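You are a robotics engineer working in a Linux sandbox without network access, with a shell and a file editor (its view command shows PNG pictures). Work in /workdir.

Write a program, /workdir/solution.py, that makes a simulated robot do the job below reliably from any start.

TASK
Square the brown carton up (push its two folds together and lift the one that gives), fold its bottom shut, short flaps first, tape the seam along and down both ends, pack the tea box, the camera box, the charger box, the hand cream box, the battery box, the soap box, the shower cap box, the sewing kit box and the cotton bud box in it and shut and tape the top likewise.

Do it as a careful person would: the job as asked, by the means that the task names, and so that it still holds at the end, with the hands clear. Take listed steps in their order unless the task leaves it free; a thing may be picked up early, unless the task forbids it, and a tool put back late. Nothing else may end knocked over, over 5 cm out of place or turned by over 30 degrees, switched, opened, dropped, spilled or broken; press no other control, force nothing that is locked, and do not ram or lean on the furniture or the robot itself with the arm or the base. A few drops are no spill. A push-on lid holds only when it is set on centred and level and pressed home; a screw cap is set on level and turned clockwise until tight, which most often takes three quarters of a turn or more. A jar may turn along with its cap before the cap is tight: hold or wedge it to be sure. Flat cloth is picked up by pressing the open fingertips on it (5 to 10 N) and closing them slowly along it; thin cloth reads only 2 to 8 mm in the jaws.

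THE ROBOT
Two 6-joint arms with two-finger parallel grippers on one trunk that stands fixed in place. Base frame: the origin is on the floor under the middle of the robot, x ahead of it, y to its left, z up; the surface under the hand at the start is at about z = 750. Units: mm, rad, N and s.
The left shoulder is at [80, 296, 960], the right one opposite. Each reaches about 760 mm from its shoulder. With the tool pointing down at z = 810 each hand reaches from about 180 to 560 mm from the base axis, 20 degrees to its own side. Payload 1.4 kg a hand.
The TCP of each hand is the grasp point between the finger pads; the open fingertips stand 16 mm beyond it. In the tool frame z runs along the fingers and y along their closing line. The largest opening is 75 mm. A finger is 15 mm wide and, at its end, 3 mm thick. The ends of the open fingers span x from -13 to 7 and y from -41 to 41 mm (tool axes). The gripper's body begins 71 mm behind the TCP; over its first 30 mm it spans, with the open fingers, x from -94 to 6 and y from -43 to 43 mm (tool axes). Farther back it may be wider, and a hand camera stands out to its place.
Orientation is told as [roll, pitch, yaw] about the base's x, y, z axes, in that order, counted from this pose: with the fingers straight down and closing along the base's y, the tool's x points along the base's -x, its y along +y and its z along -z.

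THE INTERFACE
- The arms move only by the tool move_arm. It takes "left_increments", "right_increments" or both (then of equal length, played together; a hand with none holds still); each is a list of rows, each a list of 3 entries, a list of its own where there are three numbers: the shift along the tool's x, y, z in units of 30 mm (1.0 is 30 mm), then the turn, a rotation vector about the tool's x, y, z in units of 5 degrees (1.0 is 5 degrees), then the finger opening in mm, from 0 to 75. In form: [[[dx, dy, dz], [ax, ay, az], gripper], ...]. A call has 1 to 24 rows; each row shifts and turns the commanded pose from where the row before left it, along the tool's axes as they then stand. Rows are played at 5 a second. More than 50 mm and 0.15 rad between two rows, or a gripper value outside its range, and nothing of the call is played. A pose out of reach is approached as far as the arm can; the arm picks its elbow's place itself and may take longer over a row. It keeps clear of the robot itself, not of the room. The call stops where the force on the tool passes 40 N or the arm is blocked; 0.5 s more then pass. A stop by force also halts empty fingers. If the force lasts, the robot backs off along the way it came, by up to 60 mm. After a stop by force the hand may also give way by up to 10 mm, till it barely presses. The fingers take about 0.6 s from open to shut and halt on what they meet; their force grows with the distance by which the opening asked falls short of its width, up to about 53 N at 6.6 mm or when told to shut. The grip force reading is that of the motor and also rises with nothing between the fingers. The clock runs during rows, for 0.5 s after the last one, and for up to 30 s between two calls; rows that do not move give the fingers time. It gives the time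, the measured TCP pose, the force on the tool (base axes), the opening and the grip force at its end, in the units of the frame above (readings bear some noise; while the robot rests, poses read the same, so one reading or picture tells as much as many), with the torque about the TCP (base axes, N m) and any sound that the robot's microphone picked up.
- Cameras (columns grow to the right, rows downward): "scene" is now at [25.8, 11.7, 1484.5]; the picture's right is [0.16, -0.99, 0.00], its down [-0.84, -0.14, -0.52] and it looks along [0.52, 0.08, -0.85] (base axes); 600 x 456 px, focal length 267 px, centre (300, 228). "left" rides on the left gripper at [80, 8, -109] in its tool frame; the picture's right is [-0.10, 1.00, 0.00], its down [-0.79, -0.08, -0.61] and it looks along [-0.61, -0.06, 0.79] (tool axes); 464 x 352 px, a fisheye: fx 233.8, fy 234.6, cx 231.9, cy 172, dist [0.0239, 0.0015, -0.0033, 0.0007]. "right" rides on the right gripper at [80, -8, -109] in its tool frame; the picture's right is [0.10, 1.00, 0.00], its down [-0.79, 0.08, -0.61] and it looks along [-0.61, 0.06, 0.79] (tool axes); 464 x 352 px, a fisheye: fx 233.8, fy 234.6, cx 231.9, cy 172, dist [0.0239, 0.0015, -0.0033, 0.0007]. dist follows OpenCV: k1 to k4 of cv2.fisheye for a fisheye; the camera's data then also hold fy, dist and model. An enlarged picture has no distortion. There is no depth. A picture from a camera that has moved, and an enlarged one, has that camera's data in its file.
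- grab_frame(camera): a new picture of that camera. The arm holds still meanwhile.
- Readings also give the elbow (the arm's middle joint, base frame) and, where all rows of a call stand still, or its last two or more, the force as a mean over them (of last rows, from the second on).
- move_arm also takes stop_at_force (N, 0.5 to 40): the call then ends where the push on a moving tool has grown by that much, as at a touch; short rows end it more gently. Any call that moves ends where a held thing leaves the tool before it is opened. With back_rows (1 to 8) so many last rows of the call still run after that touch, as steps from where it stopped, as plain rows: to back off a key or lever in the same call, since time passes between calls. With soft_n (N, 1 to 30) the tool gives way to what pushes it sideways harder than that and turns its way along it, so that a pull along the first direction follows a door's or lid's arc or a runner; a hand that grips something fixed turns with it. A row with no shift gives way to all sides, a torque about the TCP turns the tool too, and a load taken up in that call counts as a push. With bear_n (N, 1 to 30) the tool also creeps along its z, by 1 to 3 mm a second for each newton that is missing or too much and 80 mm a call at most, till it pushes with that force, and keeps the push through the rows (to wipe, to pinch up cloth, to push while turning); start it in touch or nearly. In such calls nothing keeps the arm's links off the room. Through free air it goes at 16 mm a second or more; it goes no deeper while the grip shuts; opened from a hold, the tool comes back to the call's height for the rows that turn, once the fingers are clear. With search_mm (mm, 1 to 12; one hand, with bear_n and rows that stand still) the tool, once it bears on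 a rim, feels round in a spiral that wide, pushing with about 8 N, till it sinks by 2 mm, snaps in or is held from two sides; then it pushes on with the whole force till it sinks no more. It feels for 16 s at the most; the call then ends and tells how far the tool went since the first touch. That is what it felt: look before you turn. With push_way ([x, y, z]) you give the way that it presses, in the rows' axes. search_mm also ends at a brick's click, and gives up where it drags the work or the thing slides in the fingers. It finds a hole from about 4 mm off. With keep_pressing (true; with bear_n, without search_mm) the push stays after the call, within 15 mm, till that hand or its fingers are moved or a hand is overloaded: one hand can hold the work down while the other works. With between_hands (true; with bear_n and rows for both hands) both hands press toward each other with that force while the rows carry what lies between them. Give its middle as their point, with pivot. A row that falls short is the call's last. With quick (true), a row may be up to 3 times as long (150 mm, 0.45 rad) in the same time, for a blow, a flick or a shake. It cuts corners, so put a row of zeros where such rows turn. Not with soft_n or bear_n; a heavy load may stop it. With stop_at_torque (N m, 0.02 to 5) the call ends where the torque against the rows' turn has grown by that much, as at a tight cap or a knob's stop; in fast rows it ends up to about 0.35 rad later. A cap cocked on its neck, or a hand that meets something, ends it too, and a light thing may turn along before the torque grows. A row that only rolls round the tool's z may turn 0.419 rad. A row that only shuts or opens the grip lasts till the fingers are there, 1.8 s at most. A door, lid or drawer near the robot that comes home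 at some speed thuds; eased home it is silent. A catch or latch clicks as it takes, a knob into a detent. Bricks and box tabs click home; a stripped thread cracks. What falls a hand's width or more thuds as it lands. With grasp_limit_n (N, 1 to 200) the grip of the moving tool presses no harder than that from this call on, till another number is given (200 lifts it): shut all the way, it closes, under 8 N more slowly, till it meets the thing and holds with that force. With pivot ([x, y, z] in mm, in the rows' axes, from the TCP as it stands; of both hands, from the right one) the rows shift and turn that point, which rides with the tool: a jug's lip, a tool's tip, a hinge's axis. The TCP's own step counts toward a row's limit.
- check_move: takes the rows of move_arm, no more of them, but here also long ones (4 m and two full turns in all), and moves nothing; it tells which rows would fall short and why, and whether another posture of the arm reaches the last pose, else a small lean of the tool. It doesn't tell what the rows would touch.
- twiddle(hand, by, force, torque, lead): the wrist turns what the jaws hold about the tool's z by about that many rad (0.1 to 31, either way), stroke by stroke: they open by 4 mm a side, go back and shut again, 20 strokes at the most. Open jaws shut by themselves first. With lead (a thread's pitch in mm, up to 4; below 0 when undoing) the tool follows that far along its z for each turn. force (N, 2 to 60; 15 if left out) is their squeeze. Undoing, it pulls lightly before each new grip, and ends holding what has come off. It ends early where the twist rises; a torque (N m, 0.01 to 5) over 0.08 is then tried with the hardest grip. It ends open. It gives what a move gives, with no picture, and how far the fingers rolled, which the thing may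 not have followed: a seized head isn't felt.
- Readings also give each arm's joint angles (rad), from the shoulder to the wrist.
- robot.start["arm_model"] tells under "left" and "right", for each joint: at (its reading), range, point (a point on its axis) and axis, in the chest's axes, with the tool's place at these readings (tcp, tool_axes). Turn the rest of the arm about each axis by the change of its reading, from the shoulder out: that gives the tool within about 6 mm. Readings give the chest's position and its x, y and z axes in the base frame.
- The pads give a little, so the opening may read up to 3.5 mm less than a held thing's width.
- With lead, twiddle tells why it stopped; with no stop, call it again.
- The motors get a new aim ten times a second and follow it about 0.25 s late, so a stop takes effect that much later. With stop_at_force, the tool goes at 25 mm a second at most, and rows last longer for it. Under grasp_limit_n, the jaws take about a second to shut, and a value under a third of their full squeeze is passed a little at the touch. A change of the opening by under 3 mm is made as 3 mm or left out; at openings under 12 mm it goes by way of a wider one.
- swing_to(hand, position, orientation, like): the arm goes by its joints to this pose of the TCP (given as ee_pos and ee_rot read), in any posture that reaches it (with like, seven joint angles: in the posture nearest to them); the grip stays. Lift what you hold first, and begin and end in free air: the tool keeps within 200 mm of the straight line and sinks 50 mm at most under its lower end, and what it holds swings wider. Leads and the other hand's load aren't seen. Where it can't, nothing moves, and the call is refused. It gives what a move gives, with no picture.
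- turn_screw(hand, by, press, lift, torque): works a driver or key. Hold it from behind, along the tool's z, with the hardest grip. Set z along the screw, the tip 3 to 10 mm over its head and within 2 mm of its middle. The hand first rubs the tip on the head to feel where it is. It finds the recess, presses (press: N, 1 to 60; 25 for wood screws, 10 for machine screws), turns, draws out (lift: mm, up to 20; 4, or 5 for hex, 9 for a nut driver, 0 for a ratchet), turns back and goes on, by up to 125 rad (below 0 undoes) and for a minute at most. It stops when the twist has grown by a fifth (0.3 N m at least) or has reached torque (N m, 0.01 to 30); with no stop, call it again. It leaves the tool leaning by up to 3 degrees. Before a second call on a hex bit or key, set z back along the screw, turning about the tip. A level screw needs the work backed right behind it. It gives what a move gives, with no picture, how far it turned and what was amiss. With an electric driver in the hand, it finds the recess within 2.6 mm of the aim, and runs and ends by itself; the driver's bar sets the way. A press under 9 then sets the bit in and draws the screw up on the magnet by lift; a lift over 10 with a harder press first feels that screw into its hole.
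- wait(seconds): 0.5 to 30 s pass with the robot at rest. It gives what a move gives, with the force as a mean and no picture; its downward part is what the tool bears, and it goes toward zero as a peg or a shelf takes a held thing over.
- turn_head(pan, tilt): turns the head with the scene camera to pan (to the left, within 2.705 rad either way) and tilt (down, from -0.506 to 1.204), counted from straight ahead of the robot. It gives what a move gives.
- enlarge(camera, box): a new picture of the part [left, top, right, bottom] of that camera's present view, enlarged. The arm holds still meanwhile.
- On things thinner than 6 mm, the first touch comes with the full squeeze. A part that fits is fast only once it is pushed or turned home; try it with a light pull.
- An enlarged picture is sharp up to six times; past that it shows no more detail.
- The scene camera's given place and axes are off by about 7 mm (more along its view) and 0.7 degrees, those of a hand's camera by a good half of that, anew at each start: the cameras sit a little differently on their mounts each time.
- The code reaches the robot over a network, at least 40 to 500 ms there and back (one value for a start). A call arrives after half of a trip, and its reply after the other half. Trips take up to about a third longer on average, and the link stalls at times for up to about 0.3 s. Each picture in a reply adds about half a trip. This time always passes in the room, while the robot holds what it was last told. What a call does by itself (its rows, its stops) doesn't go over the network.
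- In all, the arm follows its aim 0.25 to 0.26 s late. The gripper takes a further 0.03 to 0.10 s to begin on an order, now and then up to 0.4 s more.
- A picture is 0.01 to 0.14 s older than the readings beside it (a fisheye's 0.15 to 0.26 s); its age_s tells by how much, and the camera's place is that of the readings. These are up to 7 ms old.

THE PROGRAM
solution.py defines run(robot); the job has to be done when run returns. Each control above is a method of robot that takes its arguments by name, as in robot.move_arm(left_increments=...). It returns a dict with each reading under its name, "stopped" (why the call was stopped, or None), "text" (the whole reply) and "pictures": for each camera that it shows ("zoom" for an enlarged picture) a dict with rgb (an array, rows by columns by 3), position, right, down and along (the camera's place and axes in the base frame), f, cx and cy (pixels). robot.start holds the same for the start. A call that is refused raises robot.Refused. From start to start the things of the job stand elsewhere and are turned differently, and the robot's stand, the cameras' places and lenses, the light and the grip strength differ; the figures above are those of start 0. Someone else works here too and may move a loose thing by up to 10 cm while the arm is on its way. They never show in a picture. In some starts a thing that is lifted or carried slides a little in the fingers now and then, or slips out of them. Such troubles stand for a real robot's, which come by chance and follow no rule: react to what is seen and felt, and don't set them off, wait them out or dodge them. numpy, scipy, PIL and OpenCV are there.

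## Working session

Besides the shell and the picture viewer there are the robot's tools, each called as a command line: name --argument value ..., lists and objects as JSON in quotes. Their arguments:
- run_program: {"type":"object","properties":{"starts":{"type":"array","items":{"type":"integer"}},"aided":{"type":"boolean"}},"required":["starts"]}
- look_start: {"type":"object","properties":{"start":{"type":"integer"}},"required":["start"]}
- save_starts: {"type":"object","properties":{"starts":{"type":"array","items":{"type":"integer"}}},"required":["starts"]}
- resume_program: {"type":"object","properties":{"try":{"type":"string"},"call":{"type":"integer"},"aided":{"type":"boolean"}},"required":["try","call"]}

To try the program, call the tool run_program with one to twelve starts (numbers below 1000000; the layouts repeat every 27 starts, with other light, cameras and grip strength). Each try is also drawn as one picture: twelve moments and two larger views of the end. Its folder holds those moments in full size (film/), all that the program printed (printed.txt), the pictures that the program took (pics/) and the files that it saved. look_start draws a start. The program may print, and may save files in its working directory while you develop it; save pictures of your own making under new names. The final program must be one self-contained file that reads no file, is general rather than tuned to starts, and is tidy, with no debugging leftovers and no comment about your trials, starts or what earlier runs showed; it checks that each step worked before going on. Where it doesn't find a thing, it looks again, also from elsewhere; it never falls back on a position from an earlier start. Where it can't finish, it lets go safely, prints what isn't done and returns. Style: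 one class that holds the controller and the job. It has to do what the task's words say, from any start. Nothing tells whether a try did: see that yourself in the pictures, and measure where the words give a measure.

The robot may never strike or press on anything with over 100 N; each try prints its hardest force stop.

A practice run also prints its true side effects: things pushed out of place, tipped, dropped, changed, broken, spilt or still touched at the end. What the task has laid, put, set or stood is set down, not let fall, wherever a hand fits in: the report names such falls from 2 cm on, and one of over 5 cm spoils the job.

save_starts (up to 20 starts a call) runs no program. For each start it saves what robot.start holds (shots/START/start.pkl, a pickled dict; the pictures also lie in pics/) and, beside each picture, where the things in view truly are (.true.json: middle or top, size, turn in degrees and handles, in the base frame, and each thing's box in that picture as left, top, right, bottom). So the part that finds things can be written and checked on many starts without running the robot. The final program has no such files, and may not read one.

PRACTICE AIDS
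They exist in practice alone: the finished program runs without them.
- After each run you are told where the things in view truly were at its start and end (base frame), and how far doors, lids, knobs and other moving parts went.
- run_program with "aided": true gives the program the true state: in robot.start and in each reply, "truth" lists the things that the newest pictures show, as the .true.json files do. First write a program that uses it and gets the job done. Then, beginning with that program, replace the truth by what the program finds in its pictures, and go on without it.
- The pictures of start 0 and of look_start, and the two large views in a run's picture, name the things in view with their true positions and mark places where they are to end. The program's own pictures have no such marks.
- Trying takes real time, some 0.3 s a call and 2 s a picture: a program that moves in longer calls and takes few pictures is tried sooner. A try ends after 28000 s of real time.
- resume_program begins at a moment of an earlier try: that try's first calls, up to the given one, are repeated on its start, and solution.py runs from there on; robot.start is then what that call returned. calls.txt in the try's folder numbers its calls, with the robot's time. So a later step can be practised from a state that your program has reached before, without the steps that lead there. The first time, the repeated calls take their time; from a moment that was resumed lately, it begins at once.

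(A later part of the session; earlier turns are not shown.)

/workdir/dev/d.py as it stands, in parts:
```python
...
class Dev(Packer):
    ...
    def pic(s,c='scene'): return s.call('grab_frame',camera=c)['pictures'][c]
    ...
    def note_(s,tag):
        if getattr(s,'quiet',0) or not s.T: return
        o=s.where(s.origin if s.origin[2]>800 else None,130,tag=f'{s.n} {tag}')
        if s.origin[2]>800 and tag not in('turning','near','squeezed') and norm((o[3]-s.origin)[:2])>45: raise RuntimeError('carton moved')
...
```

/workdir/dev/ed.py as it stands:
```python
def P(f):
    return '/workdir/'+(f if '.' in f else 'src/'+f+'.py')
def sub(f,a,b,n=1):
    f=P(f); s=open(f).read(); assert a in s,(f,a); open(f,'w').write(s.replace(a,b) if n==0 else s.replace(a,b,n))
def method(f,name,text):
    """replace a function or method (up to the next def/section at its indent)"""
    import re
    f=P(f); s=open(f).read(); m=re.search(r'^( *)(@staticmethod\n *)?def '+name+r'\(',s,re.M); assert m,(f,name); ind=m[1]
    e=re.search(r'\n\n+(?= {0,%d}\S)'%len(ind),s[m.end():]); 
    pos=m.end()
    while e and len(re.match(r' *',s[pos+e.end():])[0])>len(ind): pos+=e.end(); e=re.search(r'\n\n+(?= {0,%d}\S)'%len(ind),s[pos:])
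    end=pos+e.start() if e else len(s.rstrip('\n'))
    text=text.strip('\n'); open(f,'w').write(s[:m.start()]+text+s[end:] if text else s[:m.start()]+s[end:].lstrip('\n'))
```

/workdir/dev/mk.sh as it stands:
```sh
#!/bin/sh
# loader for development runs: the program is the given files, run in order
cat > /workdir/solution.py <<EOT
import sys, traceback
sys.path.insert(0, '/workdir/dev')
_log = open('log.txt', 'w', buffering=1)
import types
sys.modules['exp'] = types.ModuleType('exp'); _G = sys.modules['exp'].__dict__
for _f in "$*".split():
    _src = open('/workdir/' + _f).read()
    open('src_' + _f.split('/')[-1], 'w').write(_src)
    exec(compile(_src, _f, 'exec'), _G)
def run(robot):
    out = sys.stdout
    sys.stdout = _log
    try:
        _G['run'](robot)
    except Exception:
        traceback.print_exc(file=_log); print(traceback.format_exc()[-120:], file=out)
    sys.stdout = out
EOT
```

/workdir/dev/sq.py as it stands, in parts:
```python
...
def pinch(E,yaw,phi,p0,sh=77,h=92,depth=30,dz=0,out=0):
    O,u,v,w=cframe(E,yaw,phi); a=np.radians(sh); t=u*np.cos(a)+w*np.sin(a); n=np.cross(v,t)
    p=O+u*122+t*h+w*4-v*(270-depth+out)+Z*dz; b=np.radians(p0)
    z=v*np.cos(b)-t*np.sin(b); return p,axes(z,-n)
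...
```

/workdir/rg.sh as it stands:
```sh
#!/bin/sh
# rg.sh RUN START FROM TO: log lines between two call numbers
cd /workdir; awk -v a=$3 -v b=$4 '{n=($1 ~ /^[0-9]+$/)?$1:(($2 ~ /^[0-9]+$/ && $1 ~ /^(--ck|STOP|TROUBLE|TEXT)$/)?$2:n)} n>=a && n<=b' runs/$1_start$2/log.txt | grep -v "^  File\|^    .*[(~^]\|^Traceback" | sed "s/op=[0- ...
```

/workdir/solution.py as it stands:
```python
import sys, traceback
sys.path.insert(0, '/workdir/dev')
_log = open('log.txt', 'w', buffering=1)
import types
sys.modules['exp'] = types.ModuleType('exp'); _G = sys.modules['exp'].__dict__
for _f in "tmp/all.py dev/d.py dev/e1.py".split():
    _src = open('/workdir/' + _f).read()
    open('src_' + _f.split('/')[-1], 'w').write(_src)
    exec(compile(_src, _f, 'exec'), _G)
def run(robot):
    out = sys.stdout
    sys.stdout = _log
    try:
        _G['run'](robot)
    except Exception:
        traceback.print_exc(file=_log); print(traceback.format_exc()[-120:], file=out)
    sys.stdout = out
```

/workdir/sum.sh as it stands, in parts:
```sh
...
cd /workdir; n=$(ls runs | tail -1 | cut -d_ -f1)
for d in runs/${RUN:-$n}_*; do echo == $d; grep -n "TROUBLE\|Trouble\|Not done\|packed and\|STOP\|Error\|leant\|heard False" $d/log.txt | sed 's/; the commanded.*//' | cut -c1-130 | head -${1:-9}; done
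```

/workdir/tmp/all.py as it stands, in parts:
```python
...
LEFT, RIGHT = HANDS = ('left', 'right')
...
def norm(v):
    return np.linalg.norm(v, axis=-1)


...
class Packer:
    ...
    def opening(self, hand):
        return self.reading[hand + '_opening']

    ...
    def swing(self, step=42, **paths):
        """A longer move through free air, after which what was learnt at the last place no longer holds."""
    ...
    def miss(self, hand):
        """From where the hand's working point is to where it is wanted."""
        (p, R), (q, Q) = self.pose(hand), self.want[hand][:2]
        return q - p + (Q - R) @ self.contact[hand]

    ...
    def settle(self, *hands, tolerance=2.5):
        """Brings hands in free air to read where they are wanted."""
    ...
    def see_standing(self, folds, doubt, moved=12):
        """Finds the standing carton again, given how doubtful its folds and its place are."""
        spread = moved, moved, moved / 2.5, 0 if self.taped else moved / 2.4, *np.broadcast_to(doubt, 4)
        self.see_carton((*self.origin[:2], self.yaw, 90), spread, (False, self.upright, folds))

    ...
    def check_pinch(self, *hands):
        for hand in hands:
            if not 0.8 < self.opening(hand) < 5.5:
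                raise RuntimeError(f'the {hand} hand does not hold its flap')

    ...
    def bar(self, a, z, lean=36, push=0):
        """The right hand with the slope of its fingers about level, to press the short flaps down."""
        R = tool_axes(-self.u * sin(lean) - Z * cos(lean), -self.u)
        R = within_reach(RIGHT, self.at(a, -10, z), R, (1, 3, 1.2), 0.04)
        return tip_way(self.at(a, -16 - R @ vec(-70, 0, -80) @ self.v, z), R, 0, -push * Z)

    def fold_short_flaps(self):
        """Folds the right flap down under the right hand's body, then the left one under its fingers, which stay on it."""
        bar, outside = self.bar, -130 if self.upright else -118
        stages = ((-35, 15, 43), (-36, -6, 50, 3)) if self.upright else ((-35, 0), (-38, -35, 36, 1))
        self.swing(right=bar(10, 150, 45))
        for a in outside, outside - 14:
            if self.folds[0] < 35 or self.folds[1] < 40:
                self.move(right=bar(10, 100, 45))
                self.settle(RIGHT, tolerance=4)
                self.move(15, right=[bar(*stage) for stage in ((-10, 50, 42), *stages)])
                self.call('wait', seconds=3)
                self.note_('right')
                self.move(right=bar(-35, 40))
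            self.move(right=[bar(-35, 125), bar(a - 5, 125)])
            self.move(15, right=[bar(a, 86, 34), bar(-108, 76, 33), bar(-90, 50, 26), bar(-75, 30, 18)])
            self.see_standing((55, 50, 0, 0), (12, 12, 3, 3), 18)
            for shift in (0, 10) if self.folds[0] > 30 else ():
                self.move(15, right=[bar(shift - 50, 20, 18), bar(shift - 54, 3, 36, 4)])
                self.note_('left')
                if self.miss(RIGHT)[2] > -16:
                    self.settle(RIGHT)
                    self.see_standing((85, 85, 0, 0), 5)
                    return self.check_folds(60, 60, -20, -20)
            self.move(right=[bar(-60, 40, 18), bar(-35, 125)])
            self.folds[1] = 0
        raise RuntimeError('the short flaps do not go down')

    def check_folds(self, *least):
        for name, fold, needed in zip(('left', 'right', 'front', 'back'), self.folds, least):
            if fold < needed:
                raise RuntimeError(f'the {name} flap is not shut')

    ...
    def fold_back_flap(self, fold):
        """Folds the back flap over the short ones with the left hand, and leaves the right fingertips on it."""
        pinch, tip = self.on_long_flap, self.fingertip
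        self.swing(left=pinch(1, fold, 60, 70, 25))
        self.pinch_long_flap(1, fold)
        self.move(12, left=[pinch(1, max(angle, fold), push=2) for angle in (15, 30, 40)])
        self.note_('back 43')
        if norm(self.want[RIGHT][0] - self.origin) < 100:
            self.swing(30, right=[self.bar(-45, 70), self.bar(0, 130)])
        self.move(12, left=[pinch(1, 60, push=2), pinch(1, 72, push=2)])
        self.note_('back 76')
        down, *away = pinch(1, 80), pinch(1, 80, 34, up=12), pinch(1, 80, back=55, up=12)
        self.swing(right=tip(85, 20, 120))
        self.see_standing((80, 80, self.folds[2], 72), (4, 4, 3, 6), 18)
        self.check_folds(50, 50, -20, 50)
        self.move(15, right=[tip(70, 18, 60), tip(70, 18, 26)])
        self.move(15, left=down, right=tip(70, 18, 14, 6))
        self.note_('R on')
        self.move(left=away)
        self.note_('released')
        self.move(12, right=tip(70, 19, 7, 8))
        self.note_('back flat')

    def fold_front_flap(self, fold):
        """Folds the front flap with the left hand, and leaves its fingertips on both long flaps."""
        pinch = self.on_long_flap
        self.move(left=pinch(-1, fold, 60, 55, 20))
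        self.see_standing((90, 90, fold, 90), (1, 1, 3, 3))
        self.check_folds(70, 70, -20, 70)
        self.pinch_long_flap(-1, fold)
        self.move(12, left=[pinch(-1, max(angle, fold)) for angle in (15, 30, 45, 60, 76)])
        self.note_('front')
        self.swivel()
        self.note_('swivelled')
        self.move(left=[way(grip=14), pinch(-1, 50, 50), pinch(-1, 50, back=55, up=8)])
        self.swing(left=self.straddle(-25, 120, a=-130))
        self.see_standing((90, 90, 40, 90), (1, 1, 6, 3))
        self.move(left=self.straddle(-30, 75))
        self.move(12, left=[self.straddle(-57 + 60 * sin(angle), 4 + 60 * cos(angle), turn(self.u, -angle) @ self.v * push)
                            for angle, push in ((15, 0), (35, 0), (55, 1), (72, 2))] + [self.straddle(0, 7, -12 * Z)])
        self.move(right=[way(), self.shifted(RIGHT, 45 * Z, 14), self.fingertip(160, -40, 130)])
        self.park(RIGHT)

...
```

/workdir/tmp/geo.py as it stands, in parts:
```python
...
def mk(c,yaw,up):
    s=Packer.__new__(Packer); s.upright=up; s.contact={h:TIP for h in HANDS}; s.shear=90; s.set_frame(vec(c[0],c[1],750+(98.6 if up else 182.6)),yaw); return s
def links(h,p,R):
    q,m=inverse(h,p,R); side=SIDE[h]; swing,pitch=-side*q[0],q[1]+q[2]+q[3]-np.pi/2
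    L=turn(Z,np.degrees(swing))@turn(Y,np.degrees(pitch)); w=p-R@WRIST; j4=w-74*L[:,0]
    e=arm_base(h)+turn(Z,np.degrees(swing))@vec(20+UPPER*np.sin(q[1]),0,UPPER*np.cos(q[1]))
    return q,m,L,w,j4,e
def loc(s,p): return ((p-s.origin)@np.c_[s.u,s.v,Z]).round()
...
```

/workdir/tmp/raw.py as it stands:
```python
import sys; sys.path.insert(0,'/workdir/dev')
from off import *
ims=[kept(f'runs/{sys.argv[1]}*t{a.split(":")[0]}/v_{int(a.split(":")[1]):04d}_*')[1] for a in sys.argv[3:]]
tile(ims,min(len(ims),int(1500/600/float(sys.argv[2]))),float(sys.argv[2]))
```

View /workdir/tmp/a.png

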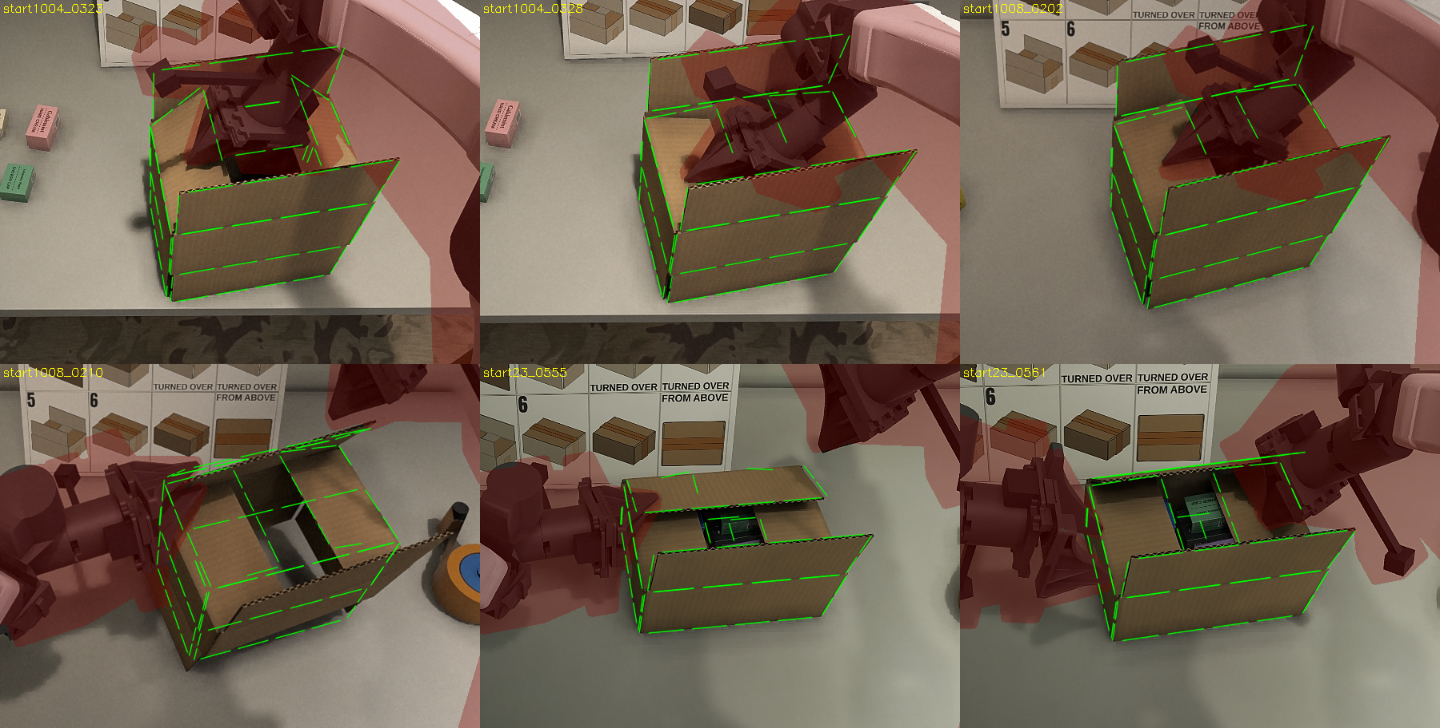

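```bash
cd /workdir && grep -E "^ *(30[3-9]|31[01])\b" runs/127_start26/calls.txt | cut -c1-150; echo; grep -E "^ *(32[89]|33[0-6])\b" runs/127_start1004/calls.txt | cut -c1-150; grep -c leant runs/122_*/log.txt | tr '\n' ' '; cat tmp/geo.py; grep -n "def within_reach" -A16 src/a_head.py
```

```text
303 471.3 s enlarge
304 475.3 s move_arm
305 476.2 s move_arm
306 478.5 s move_arm
307 480.6 s move_arm
308 482.6 s move_arm
309 484.6 s move_arm
310 489.0 s move_arm
311 489.1 s enlarge

328 583.6 s enlarge
329 588.0 s move_arm
330 589.1 s move_arm
331 591.5 s move_arm
332 593.9 s move_arm
333 596.1 s move_arm
334 598.3 s move_arm
335 602.7 s move_arm
336 603.0 s enlarge
runs/122_start1001/log.txt:0 runs/122_start1006/log.txt:0 runs/122_start14/log.txt:0 runs/122_start15/log.txt:2 runs/122_start16/log.txt:0 runs/122_start17/log.txt:0 runs/122_start18/log.txt:0 runs/122_start19/log.txt:0 runs/122_start20/log.txt:1 runs/122_start21/log.txt:0 runs/122_start22/log.txt:0 import sys; sys.path.insert(0,'/workdir/dev')
from off import *
def mk(c,yaw,up):
    s=Packer.__new__(Packer); s.upright=up; s.contact={h:TIP for h in HANDS}; s.shear=90; s.set_frame(vec(c[0],c[1],750+(98.6 if up else 182.6)),yaw); return s
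def links(h,p,R):
    q,m=inverse(h,p,R); side=SIDE[h]; swing,pitch=-side*q[0],q[1]+q[2]+q[3]-np.pi/2
    L=turn(Z,np.degrees(swing))@turn(Y,np.degrees(pitch)); w=p-R@WRIST; j4=w-74*L[:,0]
    e=arm_base(h)+turn(Z,np.degrees(swing))@vec(20+UPPER*np.sin(q[1]),0,UPPER*np.cos(q[1]))
    return q,m,L,w,j4,e
def loc(s,p): return ((p-s.origin)@np.c_[s.u,s.v,Z]).round()
if __name__=='__main__':
  for (c,y),up in ((BOTTOM_PLACE[0],14),0),(TOP_PLACE,1):
    s=mk(c,y,up); A=np.c_[s.u,s.v,Z]
    for st in (-38,-35),(-36,-6,50),(-90,55,30),(-54,3):
        p,R=s.bar(*st)[:2]; q,m,L,w,j4,e=links(RIGHT,p,R)
        print(up,st,'tip',loc(s,p+R@TIP),'heel',loc(s,p+R@vec(-97,0,-51)),'w',loc(s,w),'j4',loc(s,j4),'elb',loc(s,e),'up',(L[:,2]@A).round(2),'q',np.degrees(q).round(),round(m,2))
171:def within_reach(hand, points, R, cost=(1, 1, 1), margin=0.06):
172-    """R, turned as little as lets the fingertips reach all the points (cost weighs the tool's axes)."""
173-    points = np.reshape(points, (-1, 1, 3))
174-    if inverse(hand, points[:, 0] - R @ TIP, np.broadcast_to(R, (len(points), 3, 3)))[1].min() >= margin:
175-        return R
176-    options = R @ LEAN_AXES
177-    room = inverse(hand, points - options @ TIP, options[None])[1].min(0)
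178-    return options[np.argmin(norm(LEANS * cost) + 2000 * np.maximum(margin - room, 0))]
179-
180-
181-def grid(*axes):
182-    """Every combination of the values, one row each."""
183-    return np.stack(np.meshgrid(*axes, indexing='ij'), -1).reshape(-1, len(axes)).astype(float)
184-
185-
186-def hand_parts(opening):
187-    """Points on the outside of a hand in its tool frame: the two fingers, the body with the wrist, the camera."""
```

```bash
cd /workdir && cat > tmp/g1.py <<'E'
import sys; sys.path.insert(0,'/workdir/tmp')
from geo import *
for (c,y),up in (((473,-155),21),0),(((470,-170),11),0),(((521,-170),8),1):
    s=mk(c,y,up); A=np.c_[s.u,s.v,Z]
    for st in (-38,-35) if not up else (-36,-6,50),(-75,30,18),(-84,3),(-45,70),(0,130):
        p,R=s.bar(*st)[:2]; q,m,L,w,j4,e=links(RIGHT,p,R)
        print(up,st,'tip',loc(s,p+R@TIP),'heel',loc(s,p+R@vec(-97,0,-51)),'w',loc(s,w),'j4',loc(s,j4),'elb',loc(s,e),'q',np.degrees(q).round(),round(m,2))
E
python3 tmp/g1.py; python3 tmp/raw.py 127 0.8 26:298 26:303 24:569 24:575 1004:323 1004:328
```

```text
0 (-38, -35) tip [-38. -16. -35.] heel [ 80. -16. -37.] w [105. -16.  87.] j4 [109.  -2. 160.] elb [  43. -239.  215.] q [ 5. 45. 72. 75. 56. 71.] 0.23
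0 (-75, 30, 18) tip [-75. -16.  30.] heel [ 38. -16.  65.] w [ 23. -16. 191.] j4 [ 24. -14. 265.] elb [   2. -264.  242.] q [16. 36. 63. 83. 72. 85.] 0.09
0 (-84, 3) tip [-84. -16.   3.] heel [ 34. -16.   1.] w [ 59. -16. 125.] j4 [ 61.  -7. 199.] elb [  19. -254.  232.] q [11. 39. 72. 76. 55. 78.] 0.22
0 (-45, 70) tip [-45.  -8.  70.] heel [ 73. -15.  68.] w [ 98. -27. 192.] j4 [ 99. -22. 265.] elb [  34. -264.  238.] q [ 6. 37. 61. 86. 54. 76.] 0.03
0 (0, 130) tip [  0.   9. 130.] heel [116. -12. 125.] w [138. -48. 245.] j4 [135. -56. 319.] elb [  48. -281.  246.] q [-0. 34. 53. 86. 51. 77.] 0.03
0 (-38, -35) tip [-38. -16. -35.] heel [ 80. -16. -37.] w [105. -16.  87.] j4 [106.  -9. 161.] elb [  74. -247.  236.] q [ 3. 38. 83. 64. 54. 80.] 0.41
0 (-75, 30, 18) tip [-75. -16.  30.] heel [ 38. -16.  65.] w [ 23. -16. 191.] j4 [ 24. -18. 265.] elb [  39. -269.  252.] q [15. 32. 69. 78. 72. 94.] 0.18
0 (-84, 3) tip [-84. -16.   3.] heel [ 34. -16.   1.] w [ 59. -16. 125.] j4 [ 59. -15. 199.] elb [  53. -262.  248.] q [10. 33. 82. 66. 54. 88.] 0.38
0 (-45, 70) tip [-45.  -8.  70.] heel [ 73. -15.  68.] w [ 98. -27. 192.] j4 [ 97. -30. 266.] elb [  67. -280.  258.] q [ 4. 29. 73. 75. 54. 86.] 0.22
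0 (0, 130) tip [  0.   1. 130.] heel [118. -14. 127.] w [141. -37. 249.] j4 [139. -44. 323.] elb [  84. -281.  257.] q [-2. 30. 59. 86. 53. 82.] 0.03
1 (-36, -6, 50) tip [-36. -16.  -6.] heel [ 78. -16. -37.] w [133. -16.  78.] j4 [135.  -3. 151.] elb [ 101. -233.  251.] q [-0. 58. 69. 63. 41. 77.] 0.44
1 (-75, 30, 18) tip [-75. -16.  30.] heel [ 38. -16.  65.] w [ 23. -16. 191.] j4 [ 24. -18. 265.] elb [  46. -267.  297.] q [13. 45. 66. 67. 72. 95.] 0.36
1 (-84, 3) tip [-84. -16.   3.] heel [ 34. -16.   1.] w [ 59. -16. 125.] j4 [ 59. -17. 199.] elb [  62. -254.  284.] q [ 9. 49. 74. 56. 54. 91.] 0.47
1 (-45, 70) tip [-45. -16.  70.] heel [ 73. -16.  68.] w [ 98. -16. 192.] j4 [ 99. -12. 266.] elb [  80. -262.  292.] q [ 4. 47. 63. 73. 54. 85.] 0.25
1 (0, 130) tip [ -0.  -8. 130.] heel [118. -15. 128.] w [143. -27. 252.] j4 [143. -27. 326.] elb [ 100. -274.  302.] q [-2. 44. 54. 81. 54. 82.] 0.11
```

View /workdir/tmp/a.png

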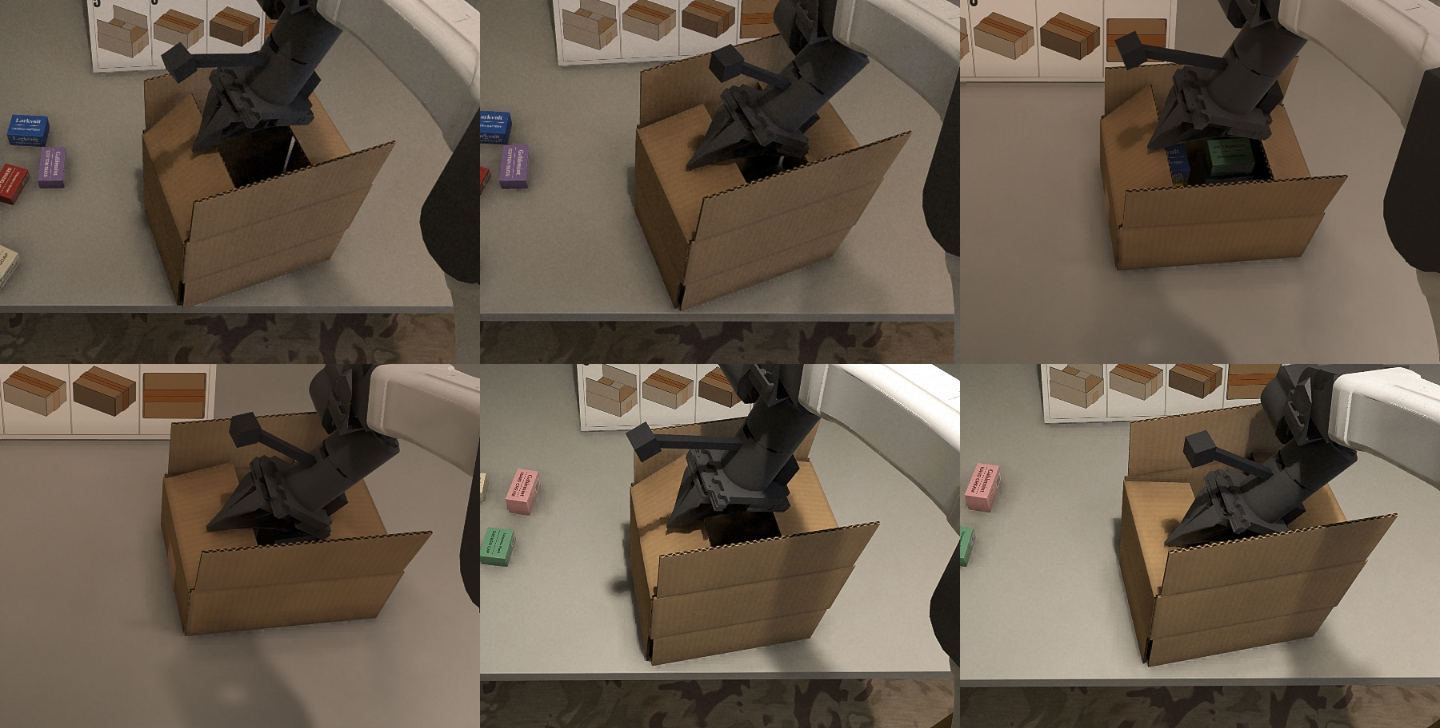

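```bash
cd /workdir && grep -h -E "ck [0-9]+ creased" runs/127_start{26,1004,1008,24,23}/log.txt; cat > dev/e2.py <<'E'
def split(s):
    mv=s.move
    def move(*a,**k):
        n=max(len(k[h]) if isinstance(k.get(h),list) else 1 for h in HANDS)
        for i in range(n): mv(*a,**{h:(v[min(i,len(v)-1)] if isinstance(v,list) else v) for h,v in k.items()})
    s.move=move
def run(robot):
    s=Dev(robot,'auto'); s.quiet=1; s.pic(); split(s); s.tr=2
    s.fold_short_flaps()
    s.fold_back_flap(0)
E
dev/mk.sh tmp/all.py dev/d.py dev/e2.py; cat tr.sh
```

```text
--ck 289 creased t 448.5
--ck 315 creased t 558.5
--ck 189 creased t 368.0
--ck 575 creased2 t 1193.2
--ck 147 creased t 242.5
--ck 561 creased2 t 969.4
--ck 172 creased t 303.3
--ck 533 creased2 t 986.9
#!/bin/sh
# compact trace of the last n runs
cd /workdir; for d in $(ls runs | tail -${1:-1}); do echo; echo == $d; grep -v "^  File\|^    .*[(~^]\|^Traceback" runs/$d/log.txt | cut -c1-150 | awk '{ if ($0 ~ /^ +mid=/) {sub(/^ +mid=/,""); printf " | %s", $0} else printf "\n%s", $0 }' | sed 's/ phi\(270\|90\) r-\?0//; s/  */ /g; s/; the commanded.*//'; done
```

resume_program --try "127_start26" --call 289 --aided true

```text
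start 26: the program ran to its end; ended at 503 s after 68 calls; force stops 0; side effects: post carton back bottom is still touched; picture: runs/128_start26/film.png
truly, at the start (base frame, mm): tea box middle [594.0, 316.0, 773.0], turned -145.0 degrees; brown carton inside top [448.0, -106.0, 838.0], turned -85.0 degrees; camera box middle [490.0, 210.0, 772.0], turned -94.0 degrees; charger box middle [465.0, 292.0, 767.0], turned -3.0 degrees; hand cream box middle [517.0, 127.0, 768.0], turned 164.0 degrees; battery box middle [672.0, 154.0, 764.0], turned -59.0 degrees; soap box middle [418.0, 131.0, 762.0], turned 0.0 degrees; shower cap box middle [706.0, -89.0, 762.0], turned -38.0 degrees; sewing kit box middle [613.0, 62.0, 760.0], turned -128.0 degrees; cotton bud box middle [713.0, -225.0, 761.0], turned 88.0 degrees; brown carton left bottom flap middle [400.0, -75.0, 759.0], turned to 0.0 degrees (shut 90.0, open 0.0); brown carton front bottom flap middle [399.0, -111.0, 752.0], turned to 0.0 degrees (shut 90.0, open 0.0); brown carton left wall middle [490.0, -67.0, 759.0], turned to 2.0 degrees (shut 90.0, open 0.0); brown carton back bottom flap middle [414.0, -280.0, 762.0], turned to 0.0 degrees (shut 90.0, open 0.0); brown carton back wall middle [508.0, -272.0, 762.0], turned to 178.0 degrees (shut 90.0, open 0.0); brown carton left top flap middle [579.0, -59.0, 759.0], turned to 0.0 degrees (shut 90.0, open 0.0)
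truly, at the end (base frame, mm): brown carton middle [438.0, -200.0, 880.0], turned -56.0 degrees; tea box middle [594.0, 316.0, 773.0], turned -145.0 degrees; brown carton inside top [483.0, -160.0, 957.0], turned -56.0 degrees; camera box middle [515.0, 388.0, 772.0], turned -169.0 degrees; charger box middle [465.0, 292.0, 767.0], turned -3.0 degrees; hand cream box middle [423.0, 377.0, 768.0], turned -172.0 degrees; battery box middle [651.0, 213.0, 764.0], turned -94.0 degrees; soap box middle [393.0, 231.0, 762.0], turned -26.0 degrees; shower cap box middle [394.0, 314.0, 762.0], turned 2.0 degrees; sewing kit box middle [543.0, 231.0, 760.0], turned 161.0 degrees; cotton bud box middle [575.0, 166.0, 761.0], turned -179.0 degrees; brown carton left bottom flap middle [438.0, -96.0, 953.0], turned to 87.1 degrees (shut 90.0, open 0.0); brown carton left wall middle [435.0, -52.0, 904.0], turned to 89.8 degrees (shut 90.0, open 0.0); brown carton right bottom flap middle [525.0, -226.0, 970.0], turned to 87.3 degrees (shut 90.0, open 0.0); brown carton back bottom flap middle [509.0, -137.0, 1011.0], turned to 48.9 degrees (shut 90.0, open 0.0); brown carton back wall middle [565.0, -107.0, 954.0], turned to 90.2 degrees (shut 90.0, open 0.0)
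truly, parts that move: brown carton left bottom flap turns from 90 (shut) to 0 (open) degrees: 0 at the start, -2.9 to 87.1 on the way, 87.1 at the end; brown carton front bottom flap turns from 90 (shut) to 0 (open) degrees: 0 at the start, -1.5 to 0 on the way, -1.4 at the end; brown carton left wall turns from 90 (shut) to 0 (open) degrees: 2 at the start, 2 to 122.4 on the way, 89.8 at the end; brown carton back bottom flap turns from 90 (shut) to 0 (open) degrees: 0 at the start, -3.8 to 48.9 on the way, 48.9 at the end; brown carton back wall turns from 90 (shut) to 0 (open) degrees: 178 at the start, 57.6 to 178 on the way, 90.2 at the end; brown carton left top flap turns from 90 (shut) to 0 (open) degrees: 0 at the start, 0 to 0 on the way, 0 at the end; brown carton back top flap turns from 90 (shut) to 0 (open) degrees: 0 at the start, 0 to 0.3 on the way, 0.3 at the end; brown carton front top flap turns from 90 (shut) to 0 (open) degrees: 0 at the start, -0.1 to 5 on the way, 0.1 at the end
y", line 1464, in fold_back_flap
  File "tmp/all.py", line 1422, in check_folds
RuntimeError: the back flap is not shut
```

```bash
cd /workdir && ./tr.sh 1
```

```text
== 128_start26

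291 move R 12,7,152 e2,-2,2 F0,-2,-1 o0 | 454,-114,886 y21 sh84 lb21 rb22
293 move R 9,-4,103 e-1,-5,3 F1,0,2 o0 | 454,-114,886 y21 sh84 lb21 rb22
295 move R 11,4,98 e1,4,-2 F3,4,2 o0 | 454,-114,886 y21 sh84 lb21 rb22
297 move R 9,-1,100 e-1,-2,0 F-2,-5,-2 o0 | 454,-114,886 y21 sh84 lb21 rb22
299 move R -12,-6,66 e-2,2,16 F0,-2,5 o0 | 454,-115,886 y21 sh84 lb21 rb37
301 move R -41,-12,17 e-6,4,17 F1,5,7 o0 | 455,-115,886 y19 sh87 lb21 rb71
303 move R -38,-13,-23 e0,3,12 F-1,0,7 o0 | 457,-115,886 y18 sh88 Bb-4 lb21
306 move R -33,-8,39 e2,0,-1 F1,2,-1 o0 | 457,-117,886 y19 sh88 lb21 rb65
308 move R -33,-1,123 e2,-2,-2 F-2,-6,-4 o0 | 457,-117,886 y19 sh88 lb21 rb65
310 move R -123,-7,128 e0,1,3 F0,-6,-3 o0 | 457,-117,886 y19 sh88 lb21 rb65
312 move R -120,-7,84 e-2,0,-2 F1,9,4 o0 | 457,-117,886 y19 sh88 lb21
314 move R -107,-7,74 e1,0,-2 F-2,-1,0 o0 | 457,-117,886 y19 sh88 lb22 rb65
316 move R -92,-12,65 e-2,4,15 F-1,-9,-1 o0 | 457,-118,886 y19 sh87 lb32 rb65
318 move R -73,-12,45 e2,4,15 F2,5,7 o0 | 457,-118,886 y19 sh87 lb50 rb65
320 carton 465 -117 19 87 43 50 -2 1 S q=0.89 err=[7. 2.] 0.4 sh-0 lb50 rb65
321 move R -56,-15,30 e-6,1,10 F-2,0,4 o0 | 463,-137,886 y19 sh87 lb59
323 move R -56,-16,6 e-2,0,3 F-2,-3,4 o0 | 466,-146,886 y19 sh88 lb78
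325 move R -57,-15,6 e-3,1,3 F1,7,5 o0 | 465,-146,886 y19 sh87 lb79
327 move R -56,-16,6 e-2,0,3 F-3,0,2 o0 | 465,-147,886 y19 sh87 lb79
329 move R -55,-16,6 e-1,0,3 F-1,-3,2 o0 | 465,-147,886 y19 sh87 lb79
331 carton 473 -145 19 88 77 85 -3 3 S q=0.90 err=[7. 2.] 0.2 sh0 lb79
332 move L -153,86,80 e-1,2,-4 F-1,-2,1 o60 | 465,-147,886 y19 sh88 lb79
334 move L -128,84,58 e-2,0,-2 F1,4,2 o60 | 465,-147,886 y19 sh88 lb79
336 move L -84,84,60 e-2,0,-2 F-3,-3,1 o60 | 465,-147,886 y19 sh88 lb79
338 move L -83,85,63 e-1,1,1 F-3,-2,1 o3 | 458,-153,886 y21 sh88 lb79
340 move L -83,69,59 e-1,0,-1 F4,6,2 o3 | 454,-157,886 y20 sh90 Bb12 lb79
342 move L -86,51,62 e-4,-4,7 F-3,4,9 o4 | 441,-160,887 y22 phi88 r0 sh90 Bb13 lb79
344 move L -86,45,63 e-4,-2,14 F-4,2,12 o9 | 437,-161,887 y23 phi87 r-0 sh90 Bb13 lb80
TEXT 346 the right forearm leant on something, up to 5 N
346 move R -44,-12,70 e1,-4,0 F-3,-8,-4 o0 | 453,-171,905 y24 phi81 r4 sh90 Bb14 lb80
348 move R 1,11,130 e1,2,0 F2,3,1 o0 | 454,-172,906 y24 phi80 r4 sh90 Bb14 lb80 rb78
350 move L -70,12,88 e12,-21,55 F-3,-4,17 o15 | 430,-187,909 y21 phi76 r5 sh90 Bb15 lb81 rb79
352 move L -68,5,91 e13,-23,69 F-3,-5,19 o20 | 436,-189,910 y25 phi74 r5 sh90 Bb16 lb82 rb80
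354 move R 87,22,122 e2,2,2 F-3,-7,-5 o0 | 452,-185,912 y28 phi75 r6 sh90 Bb23 lb84 rb82
356 carton 502 -189 24 85 88 86 77 46 S q=0.00 err=[48. -4.] -4.5 sh-5 Bb23 lb84 rb83
357 carton 553 -175 38 66 89 89 92 35 S q=0.75 err=[ 52. -21.] 4.3 sh-23 Bb48 lb87 rb87
RuntimeError: the back flap is not shut
```

```bash
cd /workdir && grep -E "^cal|^sight" runs/127_start23/log.txt; for s in 23 25 1010 1026; do echo == $s; grep -E "roller|lays|tape h" runs/127_start$s/log.txt | sed 's/ l tip.*r tip/ r tip/; s/err=.*//; s/  */ /g' | cut -c1-90 | head -12; done; ./rg.sh 127 1005 790 935 | cut -c1-150
```

```text
sightings [16, 15] [True, True]
cal [-0.1  0.4  0.5  0.5  1.2 -0.9] [ 0.3 -0.5 -0.5 -1.3 -0.6 -0.2] [-2.6  2.1  2.1 -0.1  0.2  0. ] [-0.7 -1.5  1.6  0.1  0.  -0.1] [-0.6  3.3 -4.5 -0.4 -0.1 -0.3]
== 23
224 roller [ 3.2 3.8 -7.6] m=0.98 seen [160.7 -6.4 31.3]
227 lays ['rip'] rip r tip=[133. -1. -8.] 
229 roller [ 3.2 4.1 -8.9] m=1.00 seen [99.5 -2.6 19. ]
230 lays ['rip', 'rip'] rip, rip r tip=[39. 1. 18.] 
235 lays ['rip', 'rip'] rip, rip r tip=[-24. 1. 17.] 
236 roller [ 1.8 6.3 -7.1] m=1.00 seen [-26.5 0.7 19. ]
237 lays ['rip', 'rip'] rip, rip r tip=[-86. 4. 21.] 
238 roller [ 1.5 5.3 -10.6] m=0.96 seen [-87.3 0.4 19. ]
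239 lays ['nothing'] r tip=[-103. 2. 19.] 
242 lays ['rip'] rip r tip=[-138. 3. -50.] 
257 tape heard True covered 1.00
== 25
276 roller [-0.7 0.5 11.8] m=0.98 seen [163.4 13.2 36. ]
280 lays ['rip'] rip r tip=[134. -0. -7.] 
282 roller [-0.9 0.2 14.9] m=1.00 seen [100.9 3. 19. ]
283 lays ['rip', 'rip'] rip, rip r tip=[41. 0. 20.] 
288 lays ['rip', 'rip'] rip, rip r tip=[-23. -0. 19.] 
289 roller [ 4.4 -9.6 12.8] m=0.97 seen [-11.4 1.9 19. ]
290 lays ['rip', 'rip', 'rip'] rip, rip, rip r tip=[-84. -3. 15.] 
291 roller [ 3.4 -2.9 12. ] m=0.56 seen [-78.8 -1.9 19. ]
292 lays ['rip'] rip r tip=[-107. -4. 18.] 
295 lays ['rip'] rip r tip=[-136. 1. -48.] 
310 tape heard True covered 1.00
624 roller [-0.6 0.4 11.9] m=0.98 seen [164.4 11.9 36.1]
== 1010
275 roller [0.4 1.6 7.1] m=0.99 seen [163.2 8.5 35. ]
278 lays ['rip'] rip r tip=[134. 1. -4.] 
280 roller [0.1 2.3 9.7] m=1.00 seen [99.9 3.5 19. ]
281 lays ['rip', 'rip'] rip, rip r tip=[38. -0. 20.] 
286 lays ['rip', 'rip'] rip, rip r tip=[-22. -1. 19.] 
287 roller [ 2.9 -3.2 6.2] m=0.99 seen [-16.2 -1.3 19. ]
288 lays ['rip', 'rip', 'rip', 'rip'] rip, rip, rip, rip r tip=[-83. -0. 18.] 
289 roller [ 5.2 -2.3 6.7] m=0.95 seen [-76.4 0.7 19. ]
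290 lays ['rip'] rip r tip=[-103. -2. 18.] 
293 lays ['rip'] rip r tip=[-136. -0. -50.] 
308 tape heard True covered 1.00
645 roller [0. 0.9 6.3] m=1.00 seen [164.4 5.7 34.6]
== 1026
273 roller [ 6.5 10.4 -1.1] m=0.91 seen [154.8 -3.5 22.5]
279 lays ['rip'] rip r tip=[133. -3. -3.] 
281 roller [ 6.3 11.4 -1. ] m=1.00 seen [98.7 -6.2 19. ]
282 lays ['rip', 'rip'] rip, rip r tip=[39. -5. 19.] 
287 lays ['rip', 'rip'] rip, rip r tip=[-21. -6. 16.] 
288 roller [ 7.3 8.9 -2.6] m=1.00 seen [-19.4 -7.6 19. ]
289 lays ['rip', 'rip', 'rip'] rip, rip, rip r tip=[-83. -3. 16.] 
290 roller [ 8.2 9.1 -2.7] m=0.79 seen [-80.5 -4. 19. ]
291 lays ['rip'] rip r tip=[-108. -2. 19.] 
294 lays ['rip'] rip r tip=[-138. 3. -43.] 
309 tape heard True covered 1.00
648 roller [ 5. 8.1 -3. ] m=0.94 seen [159.9 -4. 29.7]
803 cotto l grasp c=3 pitch=52 at=[651 465 761] d=[3 13 -5],7 sc=1.2
 err pick [3 3 6] op 62.0
818 cotto l grasp c=0 pitch=80 at=[546 476 761] d=[13 7 -5],5 sc=1.2
827 cotto l grasp c=6 pitch=76 at=[559 483 761] d=[-10 -11 -5],3 sc=1.0
837 cotto l grasp c=1 pitch=80 at=[549 472 761] d=[-1 -17 1],-2 sc=0.9
840 cotto l grasp c=0 pitch=80 at=[549 455 761] d=[16 12 -19],6 sc=1.0
847 cotto l grasp c=0 pitch=80 at=[534 452 761] d=[20 15 0],5 sc=1.1
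850 cotto l grasp c=5 pitch=80 at=[553 467 761] d=[17 18 -43],16 sc=1.5
853 cotto l grasp c=0 pitch=80 at=[548 455 761] d=[-15 19 7],-1 sc=1.2
856 cotto l grasp c=1 pitch=66 at=[533 474 761] d=[31 14 -15],-1 sc=1.4
859 cotto l grasp c=0 pitch=80 at=[545 468 761] d=[31 10 -37],18 sc=1.3
TROUBLE 863 pack:2128
Trouble: cannot pack the cotton bud box
872 carton 413 -20 2 90 -35 -36 2 0 S q=0.90 
878 carton 410 -21 2 90 -36 -36 4 -2 S q=0.89 
881 cotto l grasp c=0 pitch=80 at=[534 452 761] d=[47 30 -24],20 sc=1.3
884 cotto l grasp c=6 pitch=76 at=[556 467 761] d=[18 16 -30],18 sc=1.4
891 cotto l grasp c=0 pitch=80 at=[534 452 761] d=[57 36 -39],21 sc=1.3
894 cotto l grasp c=4 pitch=80 at=[553 465 761] d=[23 18 -34],17 sc=1.4
901 cotto l grasp c=0 pitch=80 at=[534 452 761] d=[53 35 -37],21 sc=1.3
908 cotto l grasp c=0 pitch=80 at=[534 452 761] d=[32 18 -11],8 sc=1.0
911 cotto l grasp c=9 pitch=76 at=[566 470 761] d=[-4 20 -28],13 sc=1.6
914 cotto l grasp c=6 pitch=76 at=[545 471 761] d=[32 21 -31],11 sc=1.5
921 cotto l grasp c=0 pitch=80 at=[539 450 761] d=[-8 5 5],13 sc=1.0
924 cotto l grasp c=0 pitch=80 at=[531 455 761] d=[-5 0 2],9 sc=1.0
 err pick [3 -0 6] op 63.6
 err pick [-3 -2 -4] op 21.3
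TROUBLE 933 pack:2128
Trouble: cannot pack the cotton bud box
```

```bash
cd /workdir && grep -E "cotto" -A1 runs/127_start1005/log.txt | head -14 | cut -c1-150; ./rg.sh 127 1005 720 803 | cut -c1-130; python3 dev/off.py 127 t1005:803 t1005:818 t1005:827 t1005:850 t1005:924 t1005:881
```

```text
79 cotto r pull c=13 pitch=48 at=[713. -39. 761.] d=[-3. -4. -1.],-0 sc=1.6 None
88 carton 497 -104 15 2 L q=0.75 
--
135 cotto l pull c=27 pitch=44 at=[674. -57. 761.] d=[-2.  1.  4.],2 sc=1.7 None
144 carton 484 -114 17 2 L q=0.72 
149 cotto r grasp c=26 pitch=46 at=[675. -19. 761.] d=[-11.   6.  18.],13 sc=1.3 None
152 cotto r pull c=24 pitch=56 at=[682.  -9. 761.] d=[-19. -17.  -9.],8 sc=0.8 None
157 cotto l pull c=27 pitch=56 at=[669. -28. 761.] d=[-1. 10.  1.],15 sc=1.3 None
160 cotto l grasp c=30 pitch=46 at=[667. -18. 761.] d=[-6. -2. -2.],-12 sc=1.3 None
163 cotto l grasp c=32 pitch=46 at=[661. -20. 761.] d=[-3. -0.  7.],-4 sc=1.4 None
    err pick [-2.  1. -6.] op 0.0
172 cotto l grasp c=39 pitch=46 at=[659. -20. 761.] d=[-14.  10.   4.],-5 sc=1.0 None
    err pick [-1.  2. -4.] op 0.0
181 cotto l pull c=46 pitch=56 at=[645. -10. 761.] d=[ 42. -16.  -4.],4 sc=1.2 None
720 soap l grasp c=0 pitch=89 at=[468 375 762] d=[-2 2 0],0 sc=1.3
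 err pick [-2 1 -3] op 43.8
727 carton 413 -20 1 90 -34 -36 4 -1 S q=0.90 
l tip=[-38 -40 -46] err=[1 1 2] 
742 showe l grasp c=0 pitch=80 at=[389 457 762] d=[-0 3 -1],1 sc=1.8
749 carton 410 -20 2 90 -35 -36 7 -3 S q=0.91 
l tip=[32 39 -37] err=[1 2 2] 
764 sewin l grasp c=8 pitch=66 at=[579 197 760] d=[1 -5 -1],-12 sc=2.3
767 sewin l grasp c=9 pitch=58 at=[580 192 760] d=[1 0 -1],-0 sc=2.4
 err pick [4 1 3] op 75.0
 err put [1 1 3] op 59.2
781 sewin l grasp c=0 pitch=80 at=[530 460 760] d=[-5 4 -2],2 sc=2.3
 err pick [2 1 -3] op 39.2
789 carton 411 -21 2 90 -36 -36 6 -1 S q=0.91 
l tip=[27 -44 -53] err=[-2 -1 0] 
803 cotto l grasp c=3 pitch=52 at=[651 465 761] d=[3 13 -5],7 sc=1.2
 err pick [3 3 6] op 62.0
```

View /workdir/tmp/a.png

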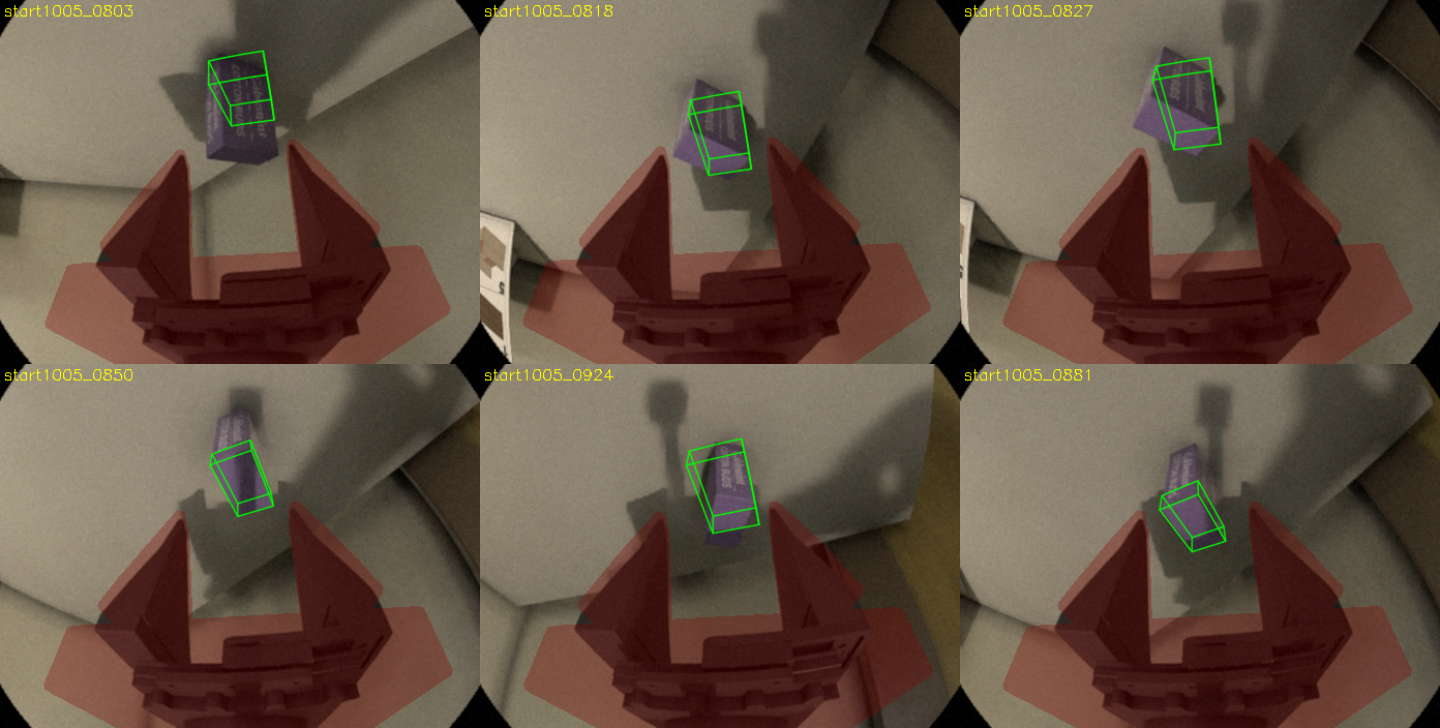

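```bash
cd /workdir && cat > tmp/p3.py <<'E'
import sys; sys.path.insert(0,'/workdir/dev')
from ed import *
J='d_job'
sub(J,'''                self.move(15, right=[bar(shift - 50, 20, 18), bar(shift - 54, 3, 36, 4)])
                self.note_('left')
                if self.miss(RIGHT)[2] > -16:
                    self.settle(RIGHT)
                    self.see_standing((85, 85, 0, 0), 5)
                    return self.check_folds(60, 60, -20, -20)
''','''                self.move(15, right=[bar(shift - 50, 20, 18), bar(shift - 54, 3, 36, 4)])
                self.note_('left')
                if self.miss(RIGHT)[2] > -16:
                    return self.centre_bar()
''')
sub(J,'''    def check_folds(''','''    def centre_bar(self):
        """Follows the carton, which slides in folding, with the hand on its short flaps, and presses them level."""
        for _ in range(3):
            before = self.origin
            self.see_standing((85, 85, 0, 0), 5, 16)
            self.check_folds(60, 60, -20, -20)
            if norm(self.origin - before) < 9:
                break
            self.move(10, right=[self.bar((before - self.origin) @ self.u - 54, 12, 46, 3), self.bar(-54, 12, 46, 3)])
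        self.move(10, right=self.bar(-54, -2, 37, 6))

    def check_folds(''')
sub(J,'''        self.move(12, left=[pinch(1, max(angle, fold), push=2) for angle in (15, 30, 40)])
        self.note_('back 43')
        if norm(self.want[RIGHT][0] - self.origin) < 100:
            self.swing(30, right=[self.bar(-45, 70), self.bar(0, 130)])
        self.move(12, left=[pinch(1, 60, push=2), pinch(1, 72, push=2)])
''','''        if norm(self.want[RIGHT][0] - self.origin) < 120:
            for push in 8, 12, 0:
                self.move(12, left=[pinch(1, angle, push=2) for angle in (15, 30, 40)])
                self.note_('back 43')
                if self.opening(LEFT) < 5.5 or not push:
                    break
                self.move(12, left=pinch(1, 0))
                self.move(12, right=self.bar(-54, -2, 37, push))
            self.check_pinch(LEFT)
            self.swing(30, right=[self.bar(-45, 70), self.bar(0, 130)])
        self.move(12, left=[pinch(1, max(angle, fold), push=2) for angle in (45, 60, 76)])
''')
sub(J,'''        self.see_standing((80, 80, self.folds[2], 72), (4, 4, 3, 6), 18)''','''        self.see_standing((87, 87, self.folds[2], 75), (2, 2, 3, 6), 18)''')
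sub(J,'''        self.move(15, right=[tip(70, 18, 60), tip(70, 18, 26)])
        self.move(15, left=down, right=tip(70, 18, 14, 6))
''','''        b = (27, 37, 20)[self.tried['back flap'] % 3]
        self.tried['back flap'] += 1
        self.move(15, right=[tip(70, b, 60), tip(70, b, 24)])
        self.move(15, left=down, right=tip(70, b, 14, 6.5))
''')
sub(J,"self.move(12, right=tip(70, 19, 7, 8))","self.move(12, right=tip(70, b, 7, 8))")
sub(J,'''        self.check_folds(70, 70, -20, 70)
''','''        self.check_folds(70, 70, -20, 70)
        self.tried['back flap'] -= 1
''')
E
python3 tmp/p3.py; cat src/*.py > tmp/all.py; grep -n "self.tried" src/*.py | cut -c1-140
```

```text
src/b_motion.py:8:        self.tried, self.unseen, self.stacks = Counter(), Counter(), Counter()
src/d_job.py:439:        b = (27, 37, 20)[self.tried['back flap'] % 3]
src/d_job.py:440:        self.tried['back flap'] += 1
src/d_job.py:455:        self.tried['back flap'] -= 1
src/e_boxes.py:126:        options = [grasp._replace(cost=grasp.cost + 12 * self.tried[grasp.hand, grasp.name, grasp.width]) for grasp in op
src/e_boxes.py:130:            return min(best, blocker._replace(cost=blocker.cost + 25 * self.tried[LEFT, blocker.name, blocker.width]))
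src/e_boxes.py:251:        self.tried[grasp.hand, grasp.name, grasp.width] += 1
src/f_pack.py:37:        plan = direct.cost + 2 * max(direct.cost - 18, 0) + 10 * self.tried[name], direct, None, direct.p
src/f_pack.py:43:        cost += 20 + grasp.cost + 10 * self.tried[LEFT, name, grasp.width]
src/f_pack.py:51:            effort = 22 + grasp.cost + 15 * self.tried[LEFT, other, grasp.width]
src/f_pack.py:102:            self.tried.clear()
src/f_pack.py:108:                    self.tried[name] += 1
```

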